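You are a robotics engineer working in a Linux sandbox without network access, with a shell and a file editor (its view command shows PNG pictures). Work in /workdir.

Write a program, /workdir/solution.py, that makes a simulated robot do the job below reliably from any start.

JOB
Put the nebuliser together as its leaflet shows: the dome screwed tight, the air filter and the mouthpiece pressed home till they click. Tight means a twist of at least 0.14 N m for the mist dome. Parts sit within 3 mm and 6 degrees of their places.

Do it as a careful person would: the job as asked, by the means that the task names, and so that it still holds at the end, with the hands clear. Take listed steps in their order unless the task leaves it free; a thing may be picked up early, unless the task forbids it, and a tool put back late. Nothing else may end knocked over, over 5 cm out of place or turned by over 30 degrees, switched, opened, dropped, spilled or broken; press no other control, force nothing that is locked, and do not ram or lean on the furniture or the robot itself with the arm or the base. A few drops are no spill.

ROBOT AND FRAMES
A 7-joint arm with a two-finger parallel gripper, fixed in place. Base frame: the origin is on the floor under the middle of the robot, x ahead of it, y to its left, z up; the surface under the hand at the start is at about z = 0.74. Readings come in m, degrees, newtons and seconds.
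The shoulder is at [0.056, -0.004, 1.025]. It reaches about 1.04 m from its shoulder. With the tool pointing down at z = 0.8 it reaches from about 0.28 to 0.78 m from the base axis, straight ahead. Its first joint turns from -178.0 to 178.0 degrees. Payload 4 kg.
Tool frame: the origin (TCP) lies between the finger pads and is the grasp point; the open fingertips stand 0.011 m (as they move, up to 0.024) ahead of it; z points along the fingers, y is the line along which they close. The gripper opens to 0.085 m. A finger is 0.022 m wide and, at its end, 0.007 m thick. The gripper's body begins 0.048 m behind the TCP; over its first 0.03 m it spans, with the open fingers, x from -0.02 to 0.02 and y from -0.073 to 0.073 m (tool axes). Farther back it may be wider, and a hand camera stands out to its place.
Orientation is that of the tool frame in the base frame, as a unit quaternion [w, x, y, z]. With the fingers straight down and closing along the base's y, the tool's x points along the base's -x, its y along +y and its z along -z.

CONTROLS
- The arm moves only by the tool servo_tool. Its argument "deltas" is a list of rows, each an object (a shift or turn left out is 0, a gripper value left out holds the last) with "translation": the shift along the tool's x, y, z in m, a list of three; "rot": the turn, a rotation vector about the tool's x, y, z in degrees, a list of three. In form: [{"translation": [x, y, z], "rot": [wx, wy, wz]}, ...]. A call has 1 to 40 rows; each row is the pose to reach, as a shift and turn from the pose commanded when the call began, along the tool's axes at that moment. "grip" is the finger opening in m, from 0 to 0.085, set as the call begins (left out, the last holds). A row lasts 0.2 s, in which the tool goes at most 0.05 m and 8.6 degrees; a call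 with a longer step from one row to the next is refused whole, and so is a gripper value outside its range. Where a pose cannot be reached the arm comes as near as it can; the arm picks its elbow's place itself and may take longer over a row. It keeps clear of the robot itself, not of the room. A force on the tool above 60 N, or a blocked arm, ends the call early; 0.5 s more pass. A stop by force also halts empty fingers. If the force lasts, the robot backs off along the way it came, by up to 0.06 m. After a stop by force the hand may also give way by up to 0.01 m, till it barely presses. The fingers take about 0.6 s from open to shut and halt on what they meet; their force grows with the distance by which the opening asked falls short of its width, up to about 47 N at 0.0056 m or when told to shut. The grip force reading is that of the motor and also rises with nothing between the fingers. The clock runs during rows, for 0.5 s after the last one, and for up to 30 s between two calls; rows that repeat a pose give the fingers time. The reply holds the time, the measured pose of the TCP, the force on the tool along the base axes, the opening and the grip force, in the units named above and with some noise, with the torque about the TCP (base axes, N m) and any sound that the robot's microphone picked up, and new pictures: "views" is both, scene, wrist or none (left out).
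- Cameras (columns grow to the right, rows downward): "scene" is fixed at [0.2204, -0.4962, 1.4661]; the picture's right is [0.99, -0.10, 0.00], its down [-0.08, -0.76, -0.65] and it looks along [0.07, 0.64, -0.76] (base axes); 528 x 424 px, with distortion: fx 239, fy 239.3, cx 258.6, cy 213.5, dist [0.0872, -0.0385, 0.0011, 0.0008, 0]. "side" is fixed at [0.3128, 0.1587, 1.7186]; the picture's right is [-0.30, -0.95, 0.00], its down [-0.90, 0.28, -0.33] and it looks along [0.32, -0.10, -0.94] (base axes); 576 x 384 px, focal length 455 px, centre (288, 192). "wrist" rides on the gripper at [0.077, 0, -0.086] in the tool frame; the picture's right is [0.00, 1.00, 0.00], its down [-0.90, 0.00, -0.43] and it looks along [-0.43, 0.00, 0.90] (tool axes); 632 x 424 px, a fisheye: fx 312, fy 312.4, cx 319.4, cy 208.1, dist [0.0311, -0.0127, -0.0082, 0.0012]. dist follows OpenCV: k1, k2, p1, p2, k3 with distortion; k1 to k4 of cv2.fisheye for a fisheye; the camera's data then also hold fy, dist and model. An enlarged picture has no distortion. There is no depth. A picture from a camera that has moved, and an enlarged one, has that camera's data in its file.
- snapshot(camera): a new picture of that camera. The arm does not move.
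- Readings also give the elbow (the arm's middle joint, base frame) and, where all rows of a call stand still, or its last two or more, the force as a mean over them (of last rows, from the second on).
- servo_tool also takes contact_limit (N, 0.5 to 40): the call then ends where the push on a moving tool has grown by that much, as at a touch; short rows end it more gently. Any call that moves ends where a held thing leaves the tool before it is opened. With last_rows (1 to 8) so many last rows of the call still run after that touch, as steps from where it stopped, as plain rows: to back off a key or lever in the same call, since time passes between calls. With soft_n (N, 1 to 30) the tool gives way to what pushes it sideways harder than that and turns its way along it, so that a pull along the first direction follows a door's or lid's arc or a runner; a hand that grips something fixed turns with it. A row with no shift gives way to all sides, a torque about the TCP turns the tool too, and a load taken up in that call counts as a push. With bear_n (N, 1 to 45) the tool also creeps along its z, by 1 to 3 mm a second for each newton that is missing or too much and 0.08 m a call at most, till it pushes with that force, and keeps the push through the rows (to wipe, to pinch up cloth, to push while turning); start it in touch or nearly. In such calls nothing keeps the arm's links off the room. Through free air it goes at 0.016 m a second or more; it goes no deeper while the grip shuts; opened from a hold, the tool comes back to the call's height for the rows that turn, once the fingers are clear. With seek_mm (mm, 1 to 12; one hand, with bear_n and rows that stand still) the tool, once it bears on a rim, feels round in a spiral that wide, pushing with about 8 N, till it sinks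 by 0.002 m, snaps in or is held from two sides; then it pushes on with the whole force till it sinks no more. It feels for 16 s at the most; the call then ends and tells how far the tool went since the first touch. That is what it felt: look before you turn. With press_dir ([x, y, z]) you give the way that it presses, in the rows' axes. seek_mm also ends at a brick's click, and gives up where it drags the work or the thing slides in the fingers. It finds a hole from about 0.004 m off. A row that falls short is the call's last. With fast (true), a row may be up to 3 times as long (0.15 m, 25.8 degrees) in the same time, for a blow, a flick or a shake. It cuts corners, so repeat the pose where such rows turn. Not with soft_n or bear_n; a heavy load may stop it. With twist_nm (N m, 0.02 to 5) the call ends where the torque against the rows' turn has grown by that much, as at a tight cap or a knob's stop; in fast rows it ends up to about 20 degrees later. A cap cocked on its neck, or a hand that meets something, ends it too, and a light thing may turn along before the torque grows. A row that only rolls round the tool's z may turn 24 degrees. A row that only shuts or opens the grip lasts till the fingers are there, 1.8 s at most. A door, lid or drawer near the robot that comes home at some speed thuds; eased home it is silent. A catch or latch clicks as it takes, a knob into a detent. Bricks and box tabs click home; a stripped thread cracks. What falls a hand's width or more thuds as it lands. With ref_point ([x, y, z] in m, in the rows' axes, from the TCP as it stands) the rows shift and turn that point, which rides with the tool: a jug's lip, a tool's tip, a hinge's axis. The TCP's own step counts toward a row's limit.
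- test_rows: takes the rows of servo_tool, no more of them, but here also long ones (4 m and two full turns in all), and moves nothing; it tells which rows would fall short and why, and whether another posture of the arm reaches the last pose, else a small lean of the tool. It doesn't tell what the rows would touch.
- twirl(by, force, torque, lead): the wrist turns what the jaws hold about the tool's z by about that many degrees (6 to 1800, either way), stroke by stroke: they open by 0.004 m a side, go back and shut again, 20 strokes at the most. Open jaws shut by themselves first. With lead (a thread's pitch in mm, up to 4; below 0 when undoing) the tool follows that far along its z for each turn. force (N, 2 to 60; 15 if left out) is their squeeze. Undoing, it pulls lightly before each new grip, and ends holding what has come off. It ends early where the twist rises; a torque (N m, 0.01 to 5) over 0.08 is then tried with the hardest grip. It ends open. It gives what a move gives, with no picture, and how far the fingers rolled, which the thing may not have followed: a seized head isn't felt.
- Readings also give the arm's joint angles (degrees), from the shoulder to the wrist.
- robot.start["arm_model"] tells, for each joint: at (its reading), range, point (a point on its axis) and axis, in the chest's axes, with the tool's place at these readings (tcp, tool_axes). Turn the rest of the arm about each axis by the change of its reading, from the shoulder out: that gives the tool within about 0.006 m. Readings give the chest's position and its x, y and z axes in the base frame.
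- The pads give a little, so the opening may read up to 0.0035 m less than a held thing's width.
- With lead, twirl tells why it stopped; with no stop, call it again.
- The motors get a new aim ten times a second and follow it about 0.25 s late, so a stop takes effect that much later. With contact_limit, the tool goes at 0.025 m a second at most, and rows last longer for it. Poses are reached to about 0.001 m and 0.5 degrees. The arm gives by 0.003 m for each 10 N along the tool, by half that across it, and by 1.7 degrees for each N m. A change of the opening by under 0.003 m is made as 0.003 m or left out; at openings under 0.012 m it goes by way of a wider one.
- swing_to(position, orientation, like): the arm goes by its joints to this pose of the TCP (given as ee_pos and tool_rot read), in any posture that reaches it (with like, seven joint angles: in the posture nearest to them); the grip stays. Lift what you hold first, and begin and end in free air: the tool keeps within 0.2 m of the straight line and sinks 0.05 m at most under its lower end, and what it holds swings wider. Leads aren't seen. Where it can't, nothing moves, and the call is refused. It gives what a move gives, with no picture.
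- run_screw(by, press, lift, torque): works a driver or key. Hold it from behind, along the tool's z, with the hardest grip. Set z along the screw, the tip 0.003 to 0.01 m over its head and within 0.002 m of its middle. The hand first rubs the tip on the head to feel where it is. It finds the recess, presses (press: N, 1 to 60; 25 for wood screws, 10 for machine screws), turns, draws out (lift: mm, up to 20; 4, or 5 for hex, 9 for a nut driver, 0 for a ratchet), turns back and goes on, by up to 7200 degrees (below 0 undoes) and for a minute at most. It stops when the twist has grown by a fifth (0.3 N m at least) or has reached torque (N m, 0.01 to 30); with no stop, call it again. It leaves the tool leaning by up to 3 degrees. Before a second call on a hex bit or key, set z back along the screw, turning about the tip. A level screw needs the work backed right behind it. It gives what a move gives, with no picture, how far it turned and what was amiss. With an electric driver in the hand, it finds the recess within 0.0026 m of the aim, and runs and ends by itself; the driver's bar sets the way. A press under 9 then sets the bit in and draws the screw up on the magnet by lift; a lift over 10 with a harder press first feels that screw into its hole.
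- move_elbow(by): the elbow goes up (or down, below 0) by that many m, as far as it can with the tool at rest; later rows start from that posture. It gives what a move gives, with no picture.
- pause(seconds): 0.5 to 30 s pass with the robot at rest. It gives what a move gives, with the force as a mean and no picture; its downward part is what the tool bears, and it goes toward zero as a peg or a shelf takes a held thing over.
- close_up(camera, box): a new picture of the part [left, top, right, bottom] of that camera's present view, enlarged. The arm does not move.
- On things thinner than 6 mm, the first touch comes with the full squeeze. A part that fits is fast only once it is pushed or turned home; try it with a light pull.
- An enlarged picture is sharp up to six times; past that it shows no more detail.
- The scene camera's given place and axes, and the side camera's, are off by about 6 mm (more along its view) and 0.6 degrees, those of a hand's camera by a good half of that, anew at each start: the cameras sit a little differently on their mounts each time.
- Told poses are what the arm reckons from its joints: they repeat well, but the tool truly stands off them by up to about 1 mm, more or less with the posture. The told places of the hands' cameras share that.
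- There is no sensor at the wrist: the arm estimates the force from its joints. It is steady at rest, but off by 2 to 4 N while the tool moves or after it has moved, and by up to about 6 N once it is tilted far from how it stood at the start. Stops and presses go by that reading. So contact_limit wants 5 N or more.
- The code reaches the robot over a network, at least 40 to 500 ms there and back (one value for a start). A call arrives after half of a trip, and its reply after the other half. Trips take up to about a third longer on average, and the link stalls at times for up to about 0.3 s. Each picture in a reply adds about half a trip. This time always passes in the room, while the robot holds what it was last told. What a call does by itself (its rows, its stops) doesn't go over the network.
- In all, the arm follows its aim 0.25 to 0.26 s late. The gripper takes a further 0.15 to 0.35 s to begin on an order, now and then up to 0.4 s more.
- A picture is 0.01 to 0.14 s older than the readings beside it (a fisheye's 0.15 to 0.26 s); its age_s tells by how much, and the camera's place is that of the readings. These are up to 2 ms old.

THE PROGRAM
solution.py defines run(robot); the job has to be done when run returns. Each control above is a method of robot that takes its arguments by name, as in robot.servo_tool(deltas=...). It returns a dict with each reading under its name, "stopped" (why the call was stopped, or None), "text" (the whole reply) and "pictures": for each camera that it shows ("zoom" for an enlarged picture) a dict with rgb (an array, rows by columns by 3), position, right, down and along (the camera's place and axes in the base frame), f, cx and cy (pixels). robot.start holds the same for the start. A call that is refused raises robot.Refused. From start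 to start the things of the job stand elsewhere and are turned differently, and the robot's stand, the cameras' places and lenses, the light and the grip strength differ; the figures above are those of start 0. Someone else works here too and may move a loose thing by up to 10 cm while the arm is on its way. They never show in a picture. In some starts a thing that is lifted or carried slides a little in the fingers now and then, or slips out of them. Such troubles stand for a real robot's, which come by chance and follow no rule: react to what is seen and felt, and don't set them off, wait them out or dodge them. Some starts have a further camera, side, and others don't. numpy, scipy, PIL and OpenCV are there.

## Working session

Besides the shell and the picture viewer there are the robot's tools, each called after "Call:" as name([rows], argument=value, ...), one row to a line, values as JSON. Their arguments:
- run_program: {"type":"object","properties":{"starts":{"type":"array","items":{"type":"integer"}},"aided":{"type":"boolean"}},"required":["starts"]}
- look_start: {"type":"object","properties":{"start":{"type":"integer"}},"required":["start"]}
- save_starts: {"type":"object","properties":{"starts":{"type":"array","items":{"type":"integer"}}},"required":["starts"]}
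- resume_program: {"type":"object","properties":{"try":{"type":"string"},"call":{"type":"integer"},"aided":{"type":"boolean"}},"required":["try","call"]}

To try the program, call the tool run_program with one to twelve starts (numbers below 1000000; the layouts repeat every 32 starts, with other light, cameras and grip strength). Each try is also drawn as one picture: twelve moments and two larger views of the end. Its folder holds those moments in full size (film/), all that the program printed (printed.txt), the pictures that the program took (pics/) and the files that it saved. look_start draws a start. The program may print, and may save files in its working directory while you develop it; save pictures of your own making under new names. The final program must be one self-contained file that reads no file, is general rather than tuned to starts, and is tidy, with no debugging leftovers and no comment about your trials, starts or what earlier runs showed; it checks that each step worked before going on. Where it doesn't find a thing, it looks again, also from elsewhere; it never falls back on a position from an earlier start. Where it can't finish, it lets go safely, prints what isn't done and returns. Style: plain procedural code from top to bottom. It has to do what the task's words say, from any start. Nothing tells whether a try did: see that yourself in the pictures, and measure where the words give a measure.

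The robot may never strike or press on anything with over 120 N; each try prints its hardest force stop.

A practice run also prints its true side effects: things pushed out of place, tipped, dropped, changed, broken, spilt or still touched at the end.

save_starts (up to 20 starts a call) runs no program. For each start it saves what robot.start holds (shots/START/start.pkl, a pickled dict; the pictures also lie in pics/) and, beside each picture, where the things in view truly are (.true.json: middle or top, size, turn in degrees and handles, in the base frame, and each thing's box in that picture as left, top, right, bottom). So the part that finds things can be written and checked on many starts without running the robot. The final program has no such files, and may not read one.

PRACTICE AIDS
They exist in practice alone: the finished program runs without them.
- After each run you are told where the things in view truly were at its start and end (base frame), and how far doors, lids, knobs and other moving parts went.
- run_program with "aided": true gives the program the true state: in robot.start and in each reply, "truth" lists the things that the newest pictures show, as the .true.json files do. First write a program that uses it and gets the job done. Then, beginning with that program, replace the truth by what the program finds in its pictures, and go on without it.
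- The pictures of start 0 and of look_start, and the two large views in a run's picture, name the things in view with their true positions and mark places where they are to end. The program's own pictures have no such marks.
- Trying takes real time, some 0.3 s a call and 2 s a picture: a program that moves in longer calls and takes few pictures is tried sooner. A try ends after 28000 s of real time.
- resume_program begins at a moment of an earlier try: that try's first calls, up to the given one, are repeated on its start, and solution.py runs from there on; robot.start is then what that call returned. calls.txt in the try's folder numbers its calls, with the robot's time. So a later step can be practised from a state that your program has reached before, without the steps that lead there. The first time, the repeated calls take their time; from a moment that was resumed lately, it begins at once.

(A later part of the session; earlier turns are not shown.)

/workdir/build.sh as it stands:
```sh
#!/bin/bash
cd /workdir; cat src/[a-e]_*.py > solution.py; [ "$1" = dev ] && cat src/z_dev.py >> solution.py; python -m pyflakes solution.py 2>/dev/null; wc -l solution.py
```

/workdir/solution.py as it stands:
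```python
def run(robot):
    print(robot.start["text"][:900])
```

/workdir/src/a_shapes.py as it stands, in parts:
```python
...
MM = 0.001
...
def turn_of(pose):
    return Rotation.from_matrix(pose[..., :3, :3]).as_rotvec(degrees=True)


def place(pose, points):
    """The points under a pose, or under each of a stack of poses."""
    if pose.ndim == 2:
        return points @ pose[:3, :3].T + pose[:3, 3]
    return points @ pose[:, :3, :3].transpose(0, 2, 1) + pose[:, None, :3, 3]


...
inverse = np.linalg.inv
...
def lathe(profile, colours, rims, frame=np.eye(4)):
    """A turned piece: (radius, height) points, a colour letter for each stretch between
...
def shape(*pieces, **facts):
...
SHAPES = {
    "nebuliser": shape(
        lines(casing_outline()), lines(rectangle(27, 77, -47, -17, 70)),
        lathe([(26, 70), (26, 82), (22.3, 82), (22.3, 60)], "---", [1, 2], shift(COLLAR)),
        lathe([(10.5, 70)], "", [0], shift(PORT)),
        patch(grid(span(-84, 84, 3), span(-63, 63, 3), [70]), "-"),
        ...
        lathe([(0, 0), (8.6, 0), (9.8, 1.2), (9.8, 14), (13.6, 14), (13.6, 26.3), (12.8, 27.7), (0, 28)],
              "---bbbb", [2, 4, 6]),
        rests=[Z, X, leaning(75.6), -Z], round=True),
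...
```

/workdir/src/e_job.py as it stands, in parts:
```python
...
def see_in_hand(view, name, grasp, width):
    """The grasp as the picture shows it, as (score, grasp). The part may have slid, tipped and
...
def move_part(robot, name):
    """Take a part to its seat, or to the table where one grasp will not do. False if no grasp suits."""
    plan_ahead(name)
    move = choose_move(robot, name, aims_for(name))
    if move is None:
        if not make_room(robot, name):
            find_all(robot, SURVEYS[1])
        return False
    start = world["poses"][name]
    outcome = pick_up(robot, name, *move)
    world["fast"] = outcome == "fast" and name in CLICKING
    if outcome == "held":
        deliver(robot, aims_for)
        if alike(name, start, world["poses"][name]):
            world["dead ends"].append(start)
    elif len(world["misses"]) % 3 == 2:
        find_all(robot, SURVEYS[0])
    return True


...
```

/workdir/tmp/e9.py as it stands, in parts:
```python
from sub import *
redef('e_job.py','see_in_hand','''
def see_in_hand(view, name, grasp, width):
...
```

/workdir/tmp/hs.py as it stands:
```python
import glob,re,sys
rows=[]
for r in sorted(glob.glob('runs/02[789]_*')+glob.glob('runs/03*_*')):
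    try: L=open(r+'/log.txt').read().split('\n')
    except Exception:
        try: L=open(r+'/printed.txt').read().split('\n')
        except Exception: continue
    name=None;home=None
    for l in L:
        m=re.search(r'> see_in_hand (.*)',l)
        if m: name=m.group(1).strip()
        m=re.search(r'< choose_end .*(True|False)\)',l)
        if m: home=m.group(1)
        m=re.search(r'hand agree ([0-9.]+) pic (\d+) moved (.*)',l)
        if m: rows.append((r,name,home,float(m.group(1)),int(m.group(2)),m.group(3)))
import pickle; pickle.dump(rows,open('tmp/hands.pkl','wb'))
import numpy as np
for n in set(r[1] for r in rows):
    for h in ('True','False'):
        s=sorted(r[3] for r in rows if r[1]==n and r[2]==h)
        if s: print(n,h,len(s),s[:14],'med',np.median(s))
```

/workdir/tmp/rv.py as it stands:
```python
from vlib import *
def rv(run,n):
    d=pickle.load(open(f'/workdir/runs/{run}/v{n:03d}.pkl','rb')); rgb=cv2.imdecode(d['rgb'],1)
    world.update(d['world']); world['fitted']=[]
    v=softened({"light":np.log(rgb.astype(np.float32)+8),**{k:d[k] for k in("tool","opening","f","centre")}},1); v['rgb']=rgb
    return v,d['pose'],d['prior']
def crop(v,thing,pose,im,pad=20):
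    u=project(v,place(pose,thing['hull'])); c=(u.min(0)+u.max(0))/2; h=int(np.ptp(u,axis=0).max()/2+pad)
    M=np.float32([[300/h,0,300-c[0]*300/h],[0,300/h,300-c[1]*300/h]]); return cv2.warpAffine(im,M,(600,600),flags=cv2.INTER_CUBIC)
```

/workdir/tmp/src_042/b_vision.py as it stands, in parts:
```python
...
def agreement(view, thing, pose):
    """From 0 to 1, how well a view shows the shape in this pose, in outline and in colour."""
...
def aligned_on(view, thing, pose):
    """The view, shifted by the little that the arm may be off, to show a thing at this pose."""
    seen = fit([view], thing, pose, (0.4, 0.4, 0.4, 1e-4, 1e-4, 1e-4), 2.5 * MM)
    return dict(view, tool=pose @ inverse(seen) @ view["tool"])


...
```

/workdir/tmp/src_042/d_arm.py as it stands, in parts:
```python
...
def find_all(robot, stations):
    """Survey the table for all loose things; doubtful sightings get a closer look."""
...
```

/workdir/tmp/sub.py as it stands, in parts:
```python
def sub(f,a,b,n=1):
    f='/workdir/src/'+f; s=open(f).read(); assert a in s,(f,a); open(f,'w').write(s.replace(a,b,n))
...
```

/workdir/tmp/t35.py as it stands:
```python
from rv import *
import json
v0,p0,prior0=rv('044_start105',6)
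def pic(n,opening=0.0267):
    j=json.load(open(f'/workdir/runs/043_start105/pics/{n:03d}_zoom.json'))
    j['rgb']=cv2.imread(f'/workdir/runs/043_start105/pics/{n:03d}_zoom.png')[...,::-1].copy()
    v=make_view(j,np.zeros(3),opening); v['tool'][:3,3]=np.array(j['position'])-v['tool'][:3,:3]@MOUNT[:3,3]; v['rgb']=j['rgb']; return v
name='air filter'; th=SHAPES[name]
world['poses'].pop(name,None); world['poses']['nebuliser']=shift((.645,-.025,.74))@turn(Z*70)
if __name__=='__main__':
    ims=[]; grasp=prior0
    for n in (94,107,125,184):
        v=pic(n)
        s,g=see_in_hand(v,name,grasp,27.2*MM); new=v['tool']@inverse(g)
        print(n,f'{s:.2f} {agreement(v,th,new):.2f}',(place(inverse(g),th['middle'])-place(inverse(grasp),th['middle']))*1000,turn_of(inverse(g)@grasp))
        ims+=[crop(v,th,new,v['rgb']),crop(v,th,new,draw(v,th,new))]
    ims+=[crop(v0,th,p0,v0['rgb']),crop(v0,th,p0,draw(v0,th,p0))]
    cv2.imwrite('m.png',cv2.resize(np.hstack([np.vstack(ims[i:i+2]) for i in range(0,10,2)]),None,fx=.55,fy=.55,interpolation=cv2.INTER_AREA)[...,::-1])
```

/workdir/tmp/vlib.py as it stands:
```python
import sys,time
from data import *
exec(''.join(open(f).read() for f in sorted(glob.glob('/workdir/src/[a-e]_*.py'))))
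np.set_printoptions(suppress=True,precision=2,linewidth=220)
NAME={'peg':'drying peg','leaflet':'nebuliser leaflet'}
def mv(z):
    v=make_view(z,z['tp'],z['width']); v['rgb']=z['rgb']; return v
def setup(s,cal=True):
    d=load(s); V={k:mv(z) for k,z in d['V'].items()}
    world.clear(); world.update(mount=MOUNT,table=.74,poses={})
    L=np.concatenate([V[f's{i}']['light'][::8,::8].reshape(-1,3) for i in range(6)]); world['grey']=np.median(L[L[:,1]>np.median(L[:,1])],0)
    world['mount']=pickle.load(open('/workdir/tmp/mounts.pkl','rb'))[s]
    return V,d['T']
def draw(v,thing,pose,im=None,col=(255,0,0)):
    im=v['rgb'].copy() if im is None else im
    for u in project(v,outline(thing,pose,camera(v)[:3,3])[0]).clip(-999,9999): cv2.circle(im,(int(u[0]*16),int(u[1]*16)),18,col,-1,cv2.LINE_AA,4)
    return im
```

View /workdir/tmp/m.png

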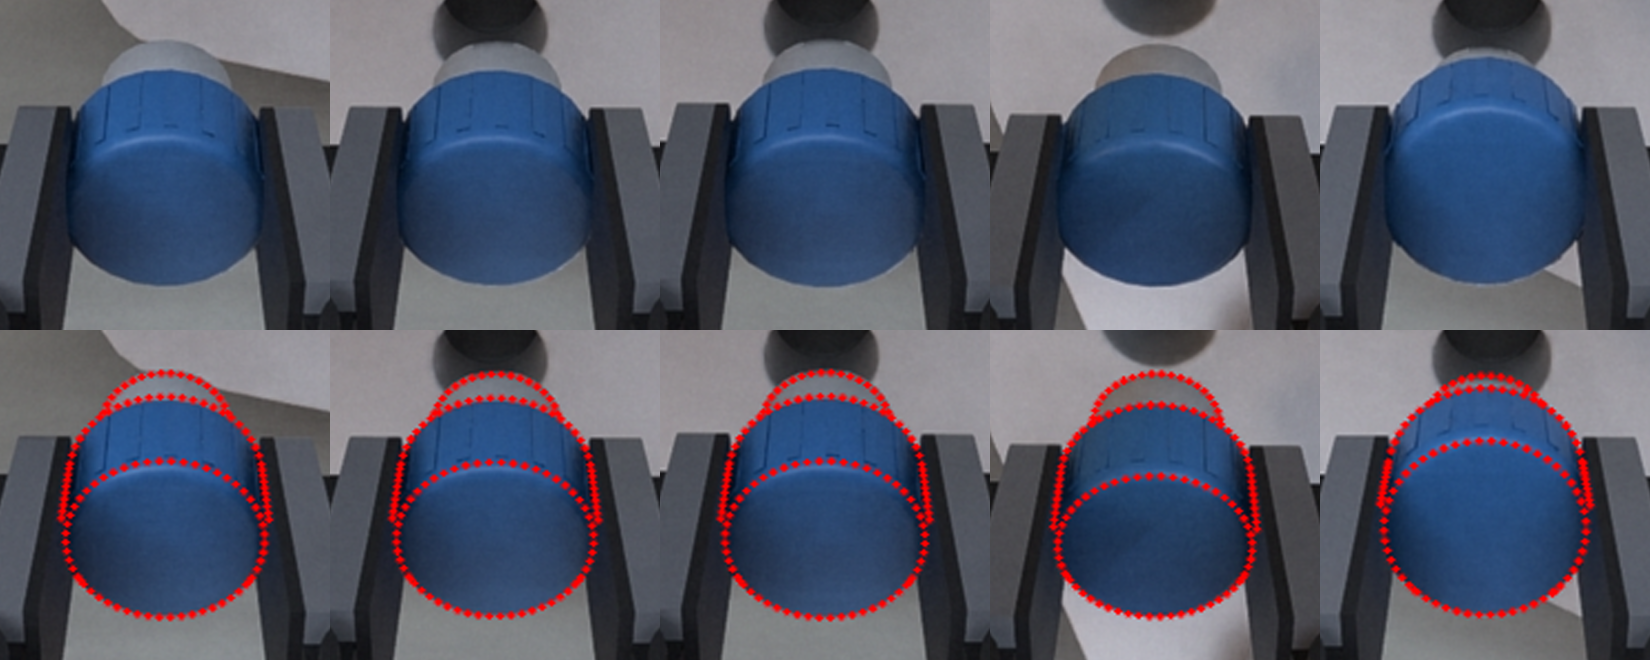

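```bash
cd /workdir && export OMP_NUM_THREADS=1 && sed -i "s|glob.glob('runs/03\*_\*')|glob.glob('runs/0[34]*_*')|" tmp/hs.py && python tmp/hs.py >/dev/null; cd tmp; (python t30.py 0 "r[1]=='air filter'" > o0.txt &  python t30.py 1 "r[1]=='air filter'" > o1.txt; wait); cat o0.txt o1.txt | sort -V | sed -E 's/ filter (True|False) w27.2//; s/_start/_/; s/ +/ /g' | cut -c1-110
cat > t36.py <<'E'
from rv import *
import re,os
old=shape(lathe([(0, 0), (8.6, 0), (9.8, 1.2), (9.8, 14), (13.6, 14), (13.6, 26.3), (12.8, 27.7), (0, 28)],"---bbbb", [1, 4, 6]),rests=[Z],round=True)
new=SHAPES['air filter']; R=[]
for f in sorted(glob.glob('/workdir/runs/0[34]*/d*_air_filter.jpg')):
    run=f.split('/')[3]; n=int(f.split('/')[4][1:4])
    if not os.path.exists(f'/workdir/runs/{run}/v{n:03d}.pkl'): continue
    v,pose,_=rv(run,n); world['poses'].pop('air filter',None)
    a=[agreement(aligned_on(v,t,pose),t,pose) for t in (old,new)]
    R.append((*a,pose[2,3],pose[2,2]))
R=np.array(R)
for lab,m in (('table upright',(R[:,2]<.76)&(R[:,3]>.99)),('table other',(R[:,2]<.78)&(R[:,3]<=.99)),('seated',R[:,2]>.78)):
    if m.any(): print(lab,m.sum(),'old',np.percentile(R[m,0],[0,5,50]),'new',np.percentile(R[m,1],[0,5,50]),'worst change',(R[m,1]-R[m,0]).min())
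E
python t36.py
```

```text
027_13 6 old 0.78 new 0.78 s 0.78 vs prior [ 0.04 -0.06 0.5 ] [-0.07 -0.12 0. ] 2s
027_14 6 old 0.79 new 0.78 s 0.78 vs prior [-1.02 0.04 -0.14] [ 0.01 0.05 -0. ] 2s
027_15 11 old 0.79 new 0.72 s 0.72 vs prior [-0.21 -0.02 0.45] [-0.02 0.6 -0. ] DIFF 2s
027_16 6 old 0.73 new 0.75 s 0.75 vs prior [ 0.57 -0.05 2.24] [-0.02 -0.22 -0. ] 2s
027_17 6 old 0.77 new 0.77 s 0.77 vs prior [-0.15 -0.03 1.69] [-0.02 0.65 0. ] 2s
027_18 6 old 0.85 new 0.85 s 0.85 vs prior [ 0.29 -0.11 -0.46] [-0.1 -0.45 -0.02] 2s
027_19 10 old 0.81 new 0.78 s 0.78 vs prior [-0.53 -0. 0.89] [ 0.05 0.69 -0. ] 2s
027_20 11 old 0.87 new 0.83 s 0.83 vs prior [-0.13 -0.06 0.94] [-0.05 0.92 -0. ] 2s
028_21 8 old 0.83 new 0.82 s 0.82 vs prior [ 0.22 -0.13 0.54] [-0.07 0.61 -0.01] 2s
028_22 8 old 0.84 new 0.84 s 0.84 vs prior [-0.36 -0.02 0.44] [-0.04 0.6 0. ] 2s
028_23 6 old 0.71 new 0.74 s 0.74 vs prior [-1.23 -0.18 -0.23] [ 0.08 -0.08 -0.01] 2s
028_24 15 old 0.73 new 0.75 s 0.75 vs prior [-0.57 -0.11 0.74] [-0.08 0.68 -0.01] 2s
028_25 9 old 0.81 new 0.80 s 0.80 vs prior [ 0.47 -0.09 0.57] [-0.08 0.51 -0.01] 2s
028_26 6 old 0.83 new 0.79 s 0.79 vs prior [-0.47 -0. -0.48] [-0. 0.48 0. ] 2s
028_27 6 old 0.83 new 0.82 s 0.78 vs prior [-0.81 -0.02 3.77] [-0.04 -0.16 -0. ] 2s
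028_28 6 old 0.81 new 0.79 s 0.79 vs prior [-0.22 0.04 -0.67] [-0.03 -0.91 -0. ] 2s
028_29 10 old 0.77 new 0.80 s 0.80 vs prior [ 0.47 -0.1 -1.37] [-0.06 -0.75 -0.01] 2s
028_29 11 old 0.91 new 0.89 s 0.89 vs prior [-1.94 0.02 -0.66] [ 0.07 -0.28 0.01] 2s
028_29 15 old 0.76 new 0.79 s 0.79 vs prior [ 1.08 -0.02 -1.05] [-0.11 1.14 -0.01] 2s
028_29 16 old 0.90 new 0.92 s 0.85 vs prior [-2.53 -0.08 -0.91] [0. 0.08 0. ] 2s
028_29 20 old 0.70 new 0.70 s 0.70 vs prior [ 0.04 -0.08 -0.68] [ 0.04 -0.43 0. ] 2s
028_30 10 old 0.75 new 0.77 s 0.77 vs prior [-0.66 -0.05 0.02] [-0. -0.49 0. ] 2s
028_31 8 old 0.83 new 0.80 s 0.80 vs prior [-0.47 -0.06 1.39] [ 0.04 0.47 -0. ] 2s
034_0 11 old 0.83 new 0.80 s 0.80 vs prior [-0.27 -0.06 1.04] [-0.14 0.78 -0.01] 2s
034_7 6 old 0.84 new 0.84 s 0.84 vs prior [-0.64 -0.07 0.07] [ 0.09 0.25 -0. ] 2s
034_9 8 old 0.86 new 0.84 s 0.84 vs prior [ 0.24 -0.08 1.09] [-0.1 0.52 -0.01] 1s
034_22 8 old 0.84 new 0.81 s 0.81 vs prior [-0.59 -0.02 -0.97] [ 0. -0.55 0. ] 2s
034_24 8 old 0.71 new 0.70 s 0.70 vs prior [-0.68 -0.1 0.62] [-0.03 1.11 -0.01] 2s
034_29 10 old 0.74 new 0.76 s 0.76 vs prior [ 0.34 -0.09 -0.72] [-0.06 -0.67 -0.01] 1s
036_32 9 old 0.82 new 0.82 s 0.82 vs prior [-0.39 -0.06 0.81] [-0.02 -0.74 -0. ] 2s
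036_33 8 old 0.82 new 0.80 s 0.80 vs prior [-0.19 -0.12 0.54] [-0.11 0.6 -0.01] 1s
036_34 6 old 0.82 new 0.86 s 0.86 vs prior [-1.11 -0.01 1.5 ] [-0.01 -1.01 0. ] 2s
036_35 6 old 0.80 new 0.81 s 0.81 vs prior [ 0.08 -0.07 -0.43] [-0.03 -0.31 -0. ] 1s
036_35 11 old 0.89 new 0.80 s 0.80 vs prior [-0.04 -0.05 -0.08] [ 0.03 -0.54 0. ] DIFF 2s
036_36 6 old 0.80 new 0.79 s 0.79 vs prior [-0.61 -0.05 1.15] [-0.05 0.68 -0. ] 1s
036_37 8 old 0.88 new 0.87 s 0.87 vs prior [-0.17 -0.08 0.41] [-0.07 0.72 -0. ] 2s
036_38 6 old 0.82 new 0.83 s 0.83 vs prior [-0.77 -0.14 0.38] [-0.14 -0.92 -0.01] 1s
036_39 6 old 0.78 new 0.78 s 0.78 vs prior [-0.12 -0.06 -0. ] [-0.04 0.38 0. ] 2s
036_40 6 old 0.84 new 0.78 s 0.78 vs prior [-0.39 -0.04 -0.35] [ 0.11 0.55 -0. ] 2s
036_41 8 old 0.84 new 0.84 s 0.80 vs prior [-0.14 -0.01 1.36] [ 0.01 -0.82 0. ] 2s
036_42 6 old 0.79 new 0.81 s 0.81 vs prior [-0.81 -0.02 0.99] [ 0.06 -0.48 0. ] 1s
036_43 6 old 0.81 new 0.83 s 0.83 vs prior [ 0.63 -0.03 -0.92] [-0.02 0.56 0. ] 2s
037_44 6 old 0.80 new 0.79 s 0.79 vs prior [-0.76 -0.02 -0.09] [ 0.04 -0.66 0. ] 2s
037_45 15 old 0.78 new 0.78 s 0.78 vs prior [-0.12 0.01 2.69] [0.01 0.88 0. ] 2s
037_46 6 old 0.84 new 0.84 s 0.84 vs prior [ 0.01 -0.01 1.15] [ 0.09 0.81 -0. ] 1s
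037_47 6 old 0.76 new 0.76 s 0.76 vs prior [-0.29 -0.05 -0.37] [-0.06 -0.96 -0.01] 2s
037_50 6 old 0.84 new 0.88 s 0.84 vs prior [-0.32 -0.03 1.17] [-0.02 -0.58 -0. ] DIFF 2s
037_54 8 old 0.80 new 0.78 s 0.78 vs prior [ 0.18 -0.05 0.18] [-0.12 0.75 0. ] 2s
038_48 8 old 0.79 new 0.80 s 0.80 vs prior [-0.43 0.01 0.34] [-0.06 -0.19 -0.01] 1s
038_49 6 old 0.76 new 0.78 s 0.78 vs prior [ 0.1 -0.04 1.1 ] [-0.01 0.41 0. ] 1s
038_51 8 old 0.81 new 0.80 s 0.80 vs prior [-0.26 -0.02 -0.77] [ 0.05 -0.58 0. ] 2s
038_52 6 old 0.78 new 0.75 s 0.75 vs prior [ 0.05 -0.13 0.21] [-0.05 0.3 -0.01] 1s
038_53 8 old 0.84 new 0.84 s 0.80 vs prior [-0.19 -0.07 1.01] [-0.03 -1.18 -0. ] DIFF 2s
038_55 8 old 0.73 new 0.73 s 0.69 vs prior [ 0.52 -0.06 6.34] [-0.1 0.93 0. ] 1s
038_55 9 old 0.74 new 0.73 s 0.73 vs prior [ 0.13 -0.01 -0.1 ] [ 0.03 0.56 -0. ] 2s
038_56 8 old 0.81 new 0.80 s 0.80 vs prior [-0.73 -0.14 0.34] [-0.22 -0.74 -0.04] 1s
038_57 6 old 0.80 new 0.76 s 0.76 vs prior [-0.13 -0.04 0.44] [-0.02 0.85 0. ] 1s
039_58 6 old 0.79 new 0.75 s 0.75 vs prior [-0.03 -0.04 -0.28] [-0.04 0.19 0. ] 1s
039_59 6 old 0.81 new 0.80 s 0.80 vs prior [-0.46 -0.06 0.77] [-0.01 0.28 0. ] 1s
039_60 8 old 0.85 new 0.83 s 0.83 vs prior [-0.3 0.01 0.17] [-0.03 -0.81 -0. ] 2s
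039_61 14 old 0.72 new 0.68 s 0.68 vs prior [-1.25 0.02 1.89] [ 0.02 -0.89 0. ] 1s
039_62 10 old 0.71 new 0.75 s 0.75 vs prior [-1.06 -0.17 0.74] [ 0. -0.22 0. ] 2s
039_63 8 old 0.78 new 0.80 s 0.71 vs prior [ 0.23 -0.01 0.63] [-0.03 -4.16 -0. ] DIFF 1s
039_64 6 old 0.81 new 0.81 s 0.81 vs prior [-1.05 0. 0.66] [ 0.02 -0.73 0. ] 2s
039_65 13 old 0.81 new 0.77 s 0.77 vs prior [-0.64 -0.07 1.28] [-0.01 -0.77 -0. ] DIFF 1s
039_66 11 old 0.80 new 0.83 s 0.83 vs prior [ 0.42 -0. 0.09] [-0.06 -0.18 -0. ] 1s
039_67 6 old 0.81 new 0.79 s 0.79 vs prior [-0.46 -0.07 0.81] [-0.06 0.51 -0. ] 1s
039_68 8 old 0.72 new 0.73 s 0.73 vs prior [-0.93 -0.03 0.63] [-0. -1.02 -0. ] 1s
039_69 6 old 0.81 new 0.80 s 0.80 vs prior [-0.64 -0.09 2.15] [-0.03 0.56 -0. ] 1s
040_37 8 old 0.83 new 0.84 s 0.84 vs prior [-0.9 -0.11 -0.4 ] [-0.04 -0.9 -0. ] 1s
040_47 6 old 0.82 new 0.81 s 0.81 vs prior [-0.4 -0.06 0.63] [-0.03 0.62 -0. ] 1s
040_51 8 old 0.81 new 0.81 s 0.81 vs prior [ 1.14 -0.05 -0.83] [ 0.09 0.77 -0. ] 1s
040_52 6 old 0.78 new 0.77 s 0.77 vs prior [ 0.52 -0.1 -0.72] [-0.02 -0.32 -0. ] 1s
040_60 8 old 0.80 new 0.76 s 0.76 vs prior [-0.74 0.02 1.03] [-0.01 -0.05 -0. ] 1s
040_69 6 old 0.80 new 0.80 s 0.76 vs prior [ 0.46 -0.08 3.03] [-0.16 1.19 -0.01] 1s
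044_100 13 filter False w19.6 old 0.88 new 0.75 s 0.75 vs prior [0.17 0.1 0.55] [-0.1 0.92 0.05] 2s
044_100 17 old 0.86 new 0.87 s 0.87 vs prior [-1.64 -0.07 1.05] [ 0. 0.35 -0.02] 1s
044_100 21 old 0.91 new 0.92 s 0.92 vs prior [-1.06 -0.05 0.93] [-0.01 0.53 -0.03] 1s
044_100 25 old 0.82 new 0.72 s 0.72 vs prior [-1.2 -0.09 1.58] [ 0.03 -0.15 0. ] DIFF 1s
044_105 6 old 0.84 new 0.85 s 0.85 vs prior [ 0.19 -0.02 1.11] [-0.03 0.79 -0. ] 2s
table upright 120 old [0.01 0.77 0.88] new [0.01 0.77 0.85] worst change -0.09948717948717956
table other 6 old [0.85 0.85 0.91] new [0.7 0.7 0.9] worst change -0.1532694219824422
seated 106 old [0.01 0.79 0.9 ] new [0.01 0.79 0.9 ] worst change -0.0011802430052568402
```

```bash
cd /workdir/tmp && export OMP_NUM_THREADS=1 && python - <<'E'
from sub import *
sub('a_shapes.py','"---bbbb", [2, 4, 6])','"---bbbb", [1, 2, 4, 6])')
E
python t36.py; python t35.py; (python t30.py 0 "r[1]=='air filter'" > o0.txt &  python t30.py 1 "r[1]=='air filter'" > o1.txt; wait); cat o0.txt o1.txt | sort -V | grep "DIFF\|044_" | sed -E 's/ filter (True|False) w27.2//; s/_start/_/; s/ +/ /g' | cut -c1-110
cat > t37.py <<'E'
from rv import *
ims=[];name='air filter';th=SHAPES[name]
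for run,n in (('036_start35',11),('039_start63',8),('044_start100',25),('027_start15',11),('039_start65',13)):
    v,pose,prior=rv(run,n); world['poses'].pop(name,None)
    s,g=see_in_hand(v,name,prior,27.2*MM); new=v['tool']@inverse(g)
    d=inverse(v['tool'])@pose@prior; print(run,'old vs prior',(place(inverse(v['tool'])@pose,th['middle'])-place(inverse(prior),th['middle']))*1000,turn_of(d))
    ims+=[crop(v,th,new,v['rgb']),crop(v,th,new,draw(v,th,new,draw(v,th,pose,col=(0,255,0))))]
cv2.imwrite('m.png',cv2.resize(np.hstack([np.vstack(ims[i:i+2]) for i in range(0,10,2)]),None,fx=.55,fy=.55,interpolation=cv2.INTER_AREA)[...,::-1])
E
python t37.py; bash lg.sh 044_start100 | sed -n 1,62p
```

```text
table upright 120 old [0.01 0.77 0.88] new [0.01 0.77 0.85] worst change -0.09948717948717956
table other 6 old [0.85 0.85 0.91] new [0.73 0.74 0.91] worst change -0.11605989351550516
seated 106 old [0.01 0.79 0.9 ] new [0.01 0.79 0.9 ] worst change -0.0011802430052568402
94 0.73 0.84 [ 0.62  0.02 -0.04] [-0.01  7.76 -0.  ]
107 0.68 0.79 [ 0.38 -0.01  0.32] [-0.09  8.07 -0.  ]
125 0.67 0.78 [0.05 0.03 0.09] [-0.02  7.68 -0.  ]
184 0.67 0.82 [0.88 0.05 0.99] [-0.23 12.96  0.01]
027_15 11 old 0.79 new 0.72 s 0.72 vs prior [-0.21 -0.02 0.45] [-0.02 0.6 -0. ] DIFF 1s
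036_35 11 old 0.89 new 0.80 s 0.80 vs prior [-0.04 -0.05 -0.08] [ 0.03 -0.54 0. ] DIFF 1s
037_50 6 old 0.84 new 0.88 s 0.84 vs prior [-0.32 -0.03 1.17] [-0.02 -0.58 -0. ] DIFF 1s
038_53 8 old 0.84 new 0.84 s 0.80 vs prior [-0.19 -0.07 1.01] [-0.03 -1.18 -0. ] DIFF 2s
039_63 8 old 0.78 new 0.80 s 0.71 vs prior [ 0.23 -0.01 0.63] [-0.03 -4.16 -0. ] DIFF 2s
039_65 13 old 0.81 new 0.77 s 0.77 vs prior [-0.64 -0.07 1.28] [-0.01 -0.77 -0. ] DIFF 1s
044_100 13 filter False w19.6 old 0.88 new 0.77 s 0.77 vs prior [ 0.44 0.07 -0.05] [-0.13 0.68 0.06] 2s
044_100 17 old 0.86 new 0.88 s 0.88 vs prior [-1.6 -0.06 0.99] [ 0. 0.29 -0. ] 2s
044_100 21 old 0.91 new 0.92 s 0.92 vs prior [-1.06 -0.05 0.93] [-0.01 0.53 -0.03] 1s
044_100 25 old 0.82 new 0.72 s 0.72 vs prior [-1.2 -0.09 1.58] [ 0.03 -0.15 0. ] DIFF 2s
044_105 6 old 0.84 new 0.85 s 0.85 vs prior [ 0.19 -0.02 1.11] [-0.03 0.79 -0. ] 1s
036_start35 old vs prior [ 0.21 -0.03 -0.02] [0.08 3.1  0.01]
039_start63 old vs prior [ 0.06 -0.    1.45] [ 0.    0.44 -0.  ]
044_start100 old vs prior [-1.39 -0.06  2.12] [-0.03  2.68  0.  ]
027_start15 old vs prior [-0.03 -0.02  0.57] [-0.02  3.19 -0.  ]
039_start65 old vs prior [-0.63 -0.05  1.38] [-0.    0.82 -0.  ]
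< get_ready None
< find_all None
seen nebuliser 0.91 pic 2 <[586.   -4.1 739.9] z[0,0,1.0] x[-0.03,1.0,0]>
seen air filter 0.88 pic 4 <[739.8  13.7 740. ] z[0,0,1.0] x[1.0,0,0]>
< plan_ahead None
< choose_move (<[-1.7  0.  40.1] z[0.09,0,-1.0] x[1.0,0,0.09]>,0.0272,0.0080)
reach_for agree 0.93 pic 5 <[739.5  13.6 740. ] z[0,0,1.0] x[1.0,0,0]>
< choose_end (<[558.3  53.1 795.9] z[0,0,1.0] x[0.96,0.29,0]>,0.0080,True)
! 59 [0.6375,0.0346,0.8852] F [0.4,1.8,1.5] w 0.0187 stopped in row 10: the held thing left the tool; the commanded pose is ['heard: thud']
< deliver None
< search_askew (0.3004,<[663.3  41.2 749.8] z[-0.97,-0.22,-0.11] x[-0.11,-0.03,0.99]>)
UNSEEN air filter 0.01 pic 7 <[638.9  34.1 810. ] z[0,0,1.0] x[1.0,0,0]>
seen mouthpiece 0.75 pic 9 <[467.6  97.4 754.4] z[0.92,0.38,-0.07] x[-0.03,-0.1,-0.99]>
< find_all None
seen air filter 0.96 pic 11 <[704.6 -11.2 768. ] z[0,0,-1.0] x[-1.0,0,0]>
< plan_ahead None
< choose_move (<[  9.7  -0.  -13.9] z[-0.42,0,0.91] x[0.91,0,0.42]>,0.0196,0.0040)
reach_for agree 0.96 pic 12 <[704.5 -11.7 768. ] z[0,0,-1.0] x[0.17,0.99,0]>
< choose_end (<[660.1 189.9 753.6] z[0.71,-0.71,0] x[0,0,1.0]>,0.0040,False)
! 118 move_elbow [0.6514,0.1995,0.8363] F [-0.8,-0.6,-1.4] w 0.0195
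hand agree 0.88 pic 13 moved [ 0.5  0.1 -0.1] [-0.1  0.7  0.1]
! 122 [0.6502,0.1997,0.763] F [-0.5,-0.1,1.6] w 0.0195 TOUCH12
< deliver None
seen air filter 0.88 pic 15 <[660.7 189.6 754.5] z[0.72,-0.7,-0.04] x[0.03,-0.03,1.0]>
< plan_ahead None
< choose_move (<[13.7 -0.  19.3] z[-1.0,0,0.09] x[0.09,0,1.0]>,0.0272,0.0080)
reach_for agree 0.90 pic 16 <[660.8 189.7 754.5] z[0.71,-0.7,-0.04] x[0.03,-0.03,1.0]>
< choose_end (<[603.6 166.5 753.6] z[-0.26,0.97,0] x[0,0,1.0]>,0.0080,False)
hand agree 0.86 pic 17 moved [-1.6 -0.1  0.9] [ 0.   0.2 -0. ]
! 153 [0.5987,0.1869,0.768] F [-0.1,2.4,1.3] w 0.0265 TOUCH19
< deliver None
seen air filter 0.88 pic 19 <[602.3 167.6 754.1] z[-0.25,0.97,-0.03] x[-0.01,0.03,1.0]>
< plan_ahead None
< choose_move (<[15.1 -0.  27.6] z[-0.91,0,-0.42] x[-0.42,0,0.91]>,0.0272,0.0080)
reach_for agree 0.95 pic 20 <[602.3 167.9 754.2] z[-0.25,0.97,-0.03] x[-0.01,0.03,1.0]>
< choose_end (<[600. 180. 740.] z[0,0,1.0] x[-0.71,0.71,0]>,0.0080,False)
hand agree 0.91 pic 21 moved [-1.1 -0.   0.9] [-0.   0.5 -0.1]
! 186 [0.5892,0.1913,0.7689] F [-1.5,-0.7,-0.4] w 0.0267 TOUCH18
< deliver None
seen air filter 0.90 pic 23 <[600.5 180.5 739.9] z[0,0,1.0] x[1.0,0,0]>
< plan_ahead None
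< choose_move (<[ 0.   0.  40.2] z[0,0,-1.0] x[1.0,0,0]>,0.0272,0.0080)
reach_for agree 0.95 pic 24 <[600.2 180.3 740. ] z[0,0,1.0] x[1.0,0,0]>
< choose_end (<[558.8  53.2 795.9] z[0,0,1.0] x[0.96,0.29,0]>,0.0080,True)
hand agree 0.82 pic 25 moved [-1.4 -0.1  2.1] [-0.   2.7  0. ]
! 216 [0.5603,0.0534,0.8387] F [-3.3,0.2,2.2] w 0.0265 TOUCH6
! 219 pause [0.5603,0.0534,0.8387] F [-3.3,0.1,2.4] w 0.0265
! 222 [0.5594,0.0532,0.837] F [-6.7,0.3,15.5] w 0.0265 None ['heard: snap']
< press None
< set_in True
< deliver None
seen air filter 0.87 pic 27 <[558.6  53.2 797.5] z[-0.01,-0.02,1.0] x[-0.03,1.0,0.02]>
< fit_part True
seen medicine cup 0.97 pic 29 <[710.8 134.2 740.1] z[0,0,1.0] x[1.0,0,0]>
< plan_ahead None
< choose_move (<[ 0.   0.  52.2] z[0,0,-1.0] x[1.0,0,0]>,0.0420,0.0080)
reach_for agree 0.98 pic 30 <[710.3 134.1 740. ] z[0,0,1.0] x[1.0,0,0]>
< choose_end (<[582.1 -44.5 796. ] z[0,0,1.0] x[0.73,-0.69,0]>,0.0080,True)
hand agree 0.75 pic 31 moved [-2.5 -0.   2.7] [-0.  -1.2 -0. ]
! 260 [0.5824,-0.045,0.8484] F [1.3,1.1,0.1] w 0.0393 TOUCH9
< set_in True
< deliver None
```

View /workdir/tmp/m.png

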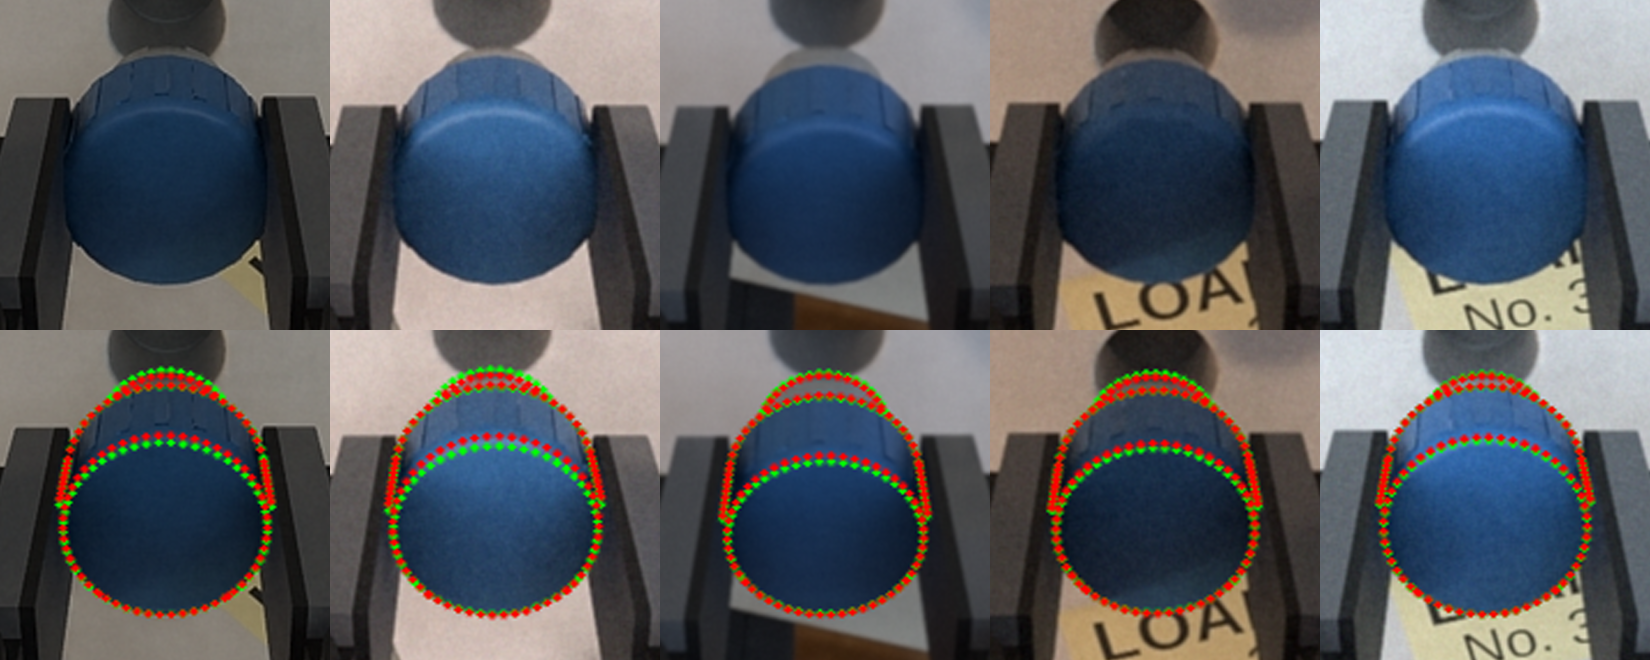

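Call:
resume_program(try="043_start105", call=122)

```text
start 105: the program ran to its end; ended at 237 s after 0 calls; force stops 0; side effects: neb filter is still touched; picture: runs/051_start105/film.png
truly, at the start (base frame, m): nebuliser middle [0.617, 0.006, 0.781], turned 68.0 degrees; medicine cup middle [0.733, 0.261, 0.76], turned -69.0 degrees; mist baffle middle [0.778, 0.142, 0.754], turned -88.0 degrees; air filter middle [0.761, -0.043, 0.754], turned 162.0 degrees; mist dome middle [0.731, -0.255, 0.769], turned 53.0 degrees; mouthpiece middle [0.579, -0.24, 0.754], turned 96.0 degrees
truly, at the end (base frame, m): nebuliser middle [0.645, -0.025, 0.781], turned 70.0 degrees; medicine cup middle [0.733, 0.261, 0.76], turned -69.0 degrees; mist baffle middle [0.778, 0.142, 0.754], turned -88.0 degrees; air filter middle [0.638, 0.04, 0.817], turned 170.0 degrees; mist dome middle [0.731, -0.255, 0.769], turned 53.0 degrees; mouthpiece middle [0.579, -0.24, 0.754], turned 96.0 degrees; drying peg middle [0.565, -0.18, 0.752], turned -90.0 degrees; nebuliser leaflet middle [0.934, 0.051, 0.873], turned -95.0 degrees; blue lead middle [0.697, 0.424, 0.743]; blue plug middle [0.803, 0.399, 0.746], turned -90.0 degrees
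clock: 237.2
ee_pos: [0.6348, 0.0402, 0.8415]
tool_rot: [0.006, 0.998, -0.042, 0.038]
ft_force: [-3.9, -0.9, 26.1]
mean force: [-3.9, -0.85, 26.28]
moment: [0.2, 0.26, -0.21]
width: 0.0265
finger_force: 51.1
joint angles: [12.9, 44.5, 14.9, 80.4, -11.9, 52.3, -0.4]
elbow: [0.3502, 0.06, 1.3241]
joints allow a turn about the tool's z of: [210.0, -220.0]
chest position: [-0.0006, -0.0, 1.0247]
chest axes: [[1.0, 0.0, 0.0006], [0.0, 1.0, 0.0], [-0.0006, 0.0, 1.0]]
```

Call:
resume_program(try="043_start105", call=126)

```text
start 105: the program ran to its end; ended at 243 s after 0 calls; force stops 1, the hardest at 60 N; side effects: neb filter is still touched; picture: runs/052_start105/film.png
truly, at the start (base frame, m): nebuliser middle [0.617, 0.006, 0.781], turned 68.0 degrees; medicine cup middle [0.733, 0.261, 0.76], turned -69.0 degrees; mist baffle middle [0.778, 0.142, 0.754], turned -88.0 degrees; air filter middle [0.761, -0.043, 0.754], turned 162.0 degrees; mist dome middle [0.731, -0.255, 0.769], turned 53.0 degrees; mouthpiece middle [0.579, -0.24, 0.754], turned 96.0 degrees
truly, at the end (base frame, m): nebuliser middle [0.645, -0.025, 0.781], turned 70.0 degrees; medicine cup middle [0.733, 0.261, 0.76], turned -69.0 degrees; mist baffle middle [0.778, 0.142, 0.754], turned -88.0 degrees; air filter middle [0.64, 0.039, 0.812], turned 168.0 degrees; mist dome middle [0.731, -0.255, 0.769], turned 53.0 degrees; mouthpiece middle [0.579, -0.24, 0.754], turned 96.0 degrees; drying peg middle [0.565, -0.18, 0.752], turned -90.0 degrees; nebuliser leaflet middle [0.934, 0.051, 0.873], turned -95.0 degrees; blue lead middle [0.697, 0.424, 0.743]; blue plug middle [0.803, 0.399, 0.746], turned -90.0 degrees
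clock: 242.5
ee_pos: [0.6375, 0.0392, 0.8357]
tool_rot: [0.006, 0.998, -0.044, 0.036]
ft_force: [-1.1, -1.0, 6.1]
mean force: [-1.3, -1.14, 6.23]
moment: [0.03, 0.11, -0.17]
width: 0.0265
finger_force: 51.2
joint angles: [12.6, 45.4, 14.8, 79.7, -11.9, 52.4, -0.5]
elbow: [0.3552, 0.06, 1.3191]
joints allow a turn about the tool's z of: [210.0, -220.0]
chest position: [-0.0001, -0.0001, 1.0249]
chest axes: [[1.0, 0.0, 0.0001], [0.0, 1.0, 0.0], [-0.0001, 0.0, 1.0]]
stops so far: 1, the hardest at 60 N
```

```bash
cd /workdir/tmp && python - <<'E'
from sub import *
sub('e_job.py','''    elif len(world["misses"]) % 3 == 2:
        find_all(robot, SURVEYS[0])
''','''    elif outcome == "missed":
        find_all(robot, SURVEYS[0])
''')
E
cd /workdir && diff -r tmp/src_042 src; ./build.sh dev; sed -n '/^def move_part/,/^def assemble/p' src/e_job.py; for f in runs/03[6-9]*/log.txt runs/04*/log.txt; do grep -B6 "< pick_up missed" $f | grep -E "reach_for agree|stopped|< reach_for" | sed -E 's/^ +//; s/ q \[[^]]*\]//; s/<\[.*//' | cut -c1-100 | tr '\n' '|' | sed "s|^|$(basename $(dirname $f)) |; s|$|\n|"; done
```

```text
diff -r tmp/src_042/a_shapes.py src/a_shapes.py
166c166
<               "---bbbb", [1, 4, 6]),
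---
>               "---bbbb", [1, 2, 4, 6]),
diff -r tmp/src_042/e_job.py src/e_job.py
384c384
<     elif len(world["misses"]) % 3 == 2:
---
>     elif outcome == "missed":
1697 solution.py
def move_part(robot, name):
    """Take a part to its seat, or to the table where one grasp will not do. False if no grasp suits."""
    plan_ahead(name)
    move = choose_move(robot, name, aims_for(name))
    if move is None:
        if not make_room(robot, name):
            find_all(robot, SURVEYS[1])
        return False
    start = world["poses"][name]
    outcome = pick_up(robot, name, *move)
    world["fast"] = outcome == "fast" and name in CLICKING
    if outcome == "held":
        deliver(robot, aims_for)
        if alike(name, start, world["poses"][name]):
            world["dead ends"].append(start)
    elif outcome == "missed":
        find_all(robot, SURVEYS[0])
    return True


def fit_part(robot, name):
    """Work on a part till it is seen in its seat and, unless it lies loose there, is known to be fast."""
    world.update({"fast": False, "misses": [], "dead ends": []})
    presses = blocked = 0
    for _ in range(30):
        if blocked > 4 or not locate(robot, name):
            return False
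        aside, above, twist = off_seat(name)
        if aside < 3 * MM and abs(above) < 3 * MM and twist < 6 and (world["fast"] or name in LOOSE):
            return True
        entered = aside < 5 * MM and abs(above) < 14 * MM
        if name == "mouthpiece" and entered and twist < 20 and presses < 2:
            presses += 1
            press_mouthpiece(robot)
        elif name == "mist dome" and entered and twist < 6 and above < 10 * MM:
            world["fast"] = screw_dome(robot)
        else:
            presses = 0
            blocked += not move_part(robot, name)
    return False


def assemble(robot):
036_start36 reach_for agree 0.01 pic 11 |< reach_for False 0s|
036_start43 reach_for agree 0.02 pic 11 |< reach_for False 0s|
037_start45 reach_for agree 0.03 pic 7 |< reach_for False 0s|
037_start47 reach_for agree 0.02 pic 11 |< reach_for False 0s|
039_start62 reach_for agree 0.02 pic 21 |< reach_for False 0s|
039_start64 reach_for agree 0.00 pic 11 |< reach_for False 0s|
039_start65 reach_for agree 0.02 pic 9 |< reach_for False 0s|
039_start66 reach_for agree 0.98 pic 5 |< reach_for True 0s|
039_start69 reach_for agree 0.04 pic 11 |< reach_for False 0s|
040_start37 reach_for agree 0.01 pic 13 |< reach_for False 0s|
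040_start51 reach_for agree 0.87 pic 40 |< reach_for True 0s|
```

```bash
cd /workdir && ./build.sh && wc -l solution.py && diff tmp/final_042.py solution.py
```

```text
1621 solution.py
1621 solution.py
166c166
<               "---bbbb", [1, 4, 6]),
---
>               "---bbbb", [1, 2, 4, 6]),
1571c1571
<     elif len(world["misses"]) % 3 == 2:
---
>     elif outcome == "missed":
```

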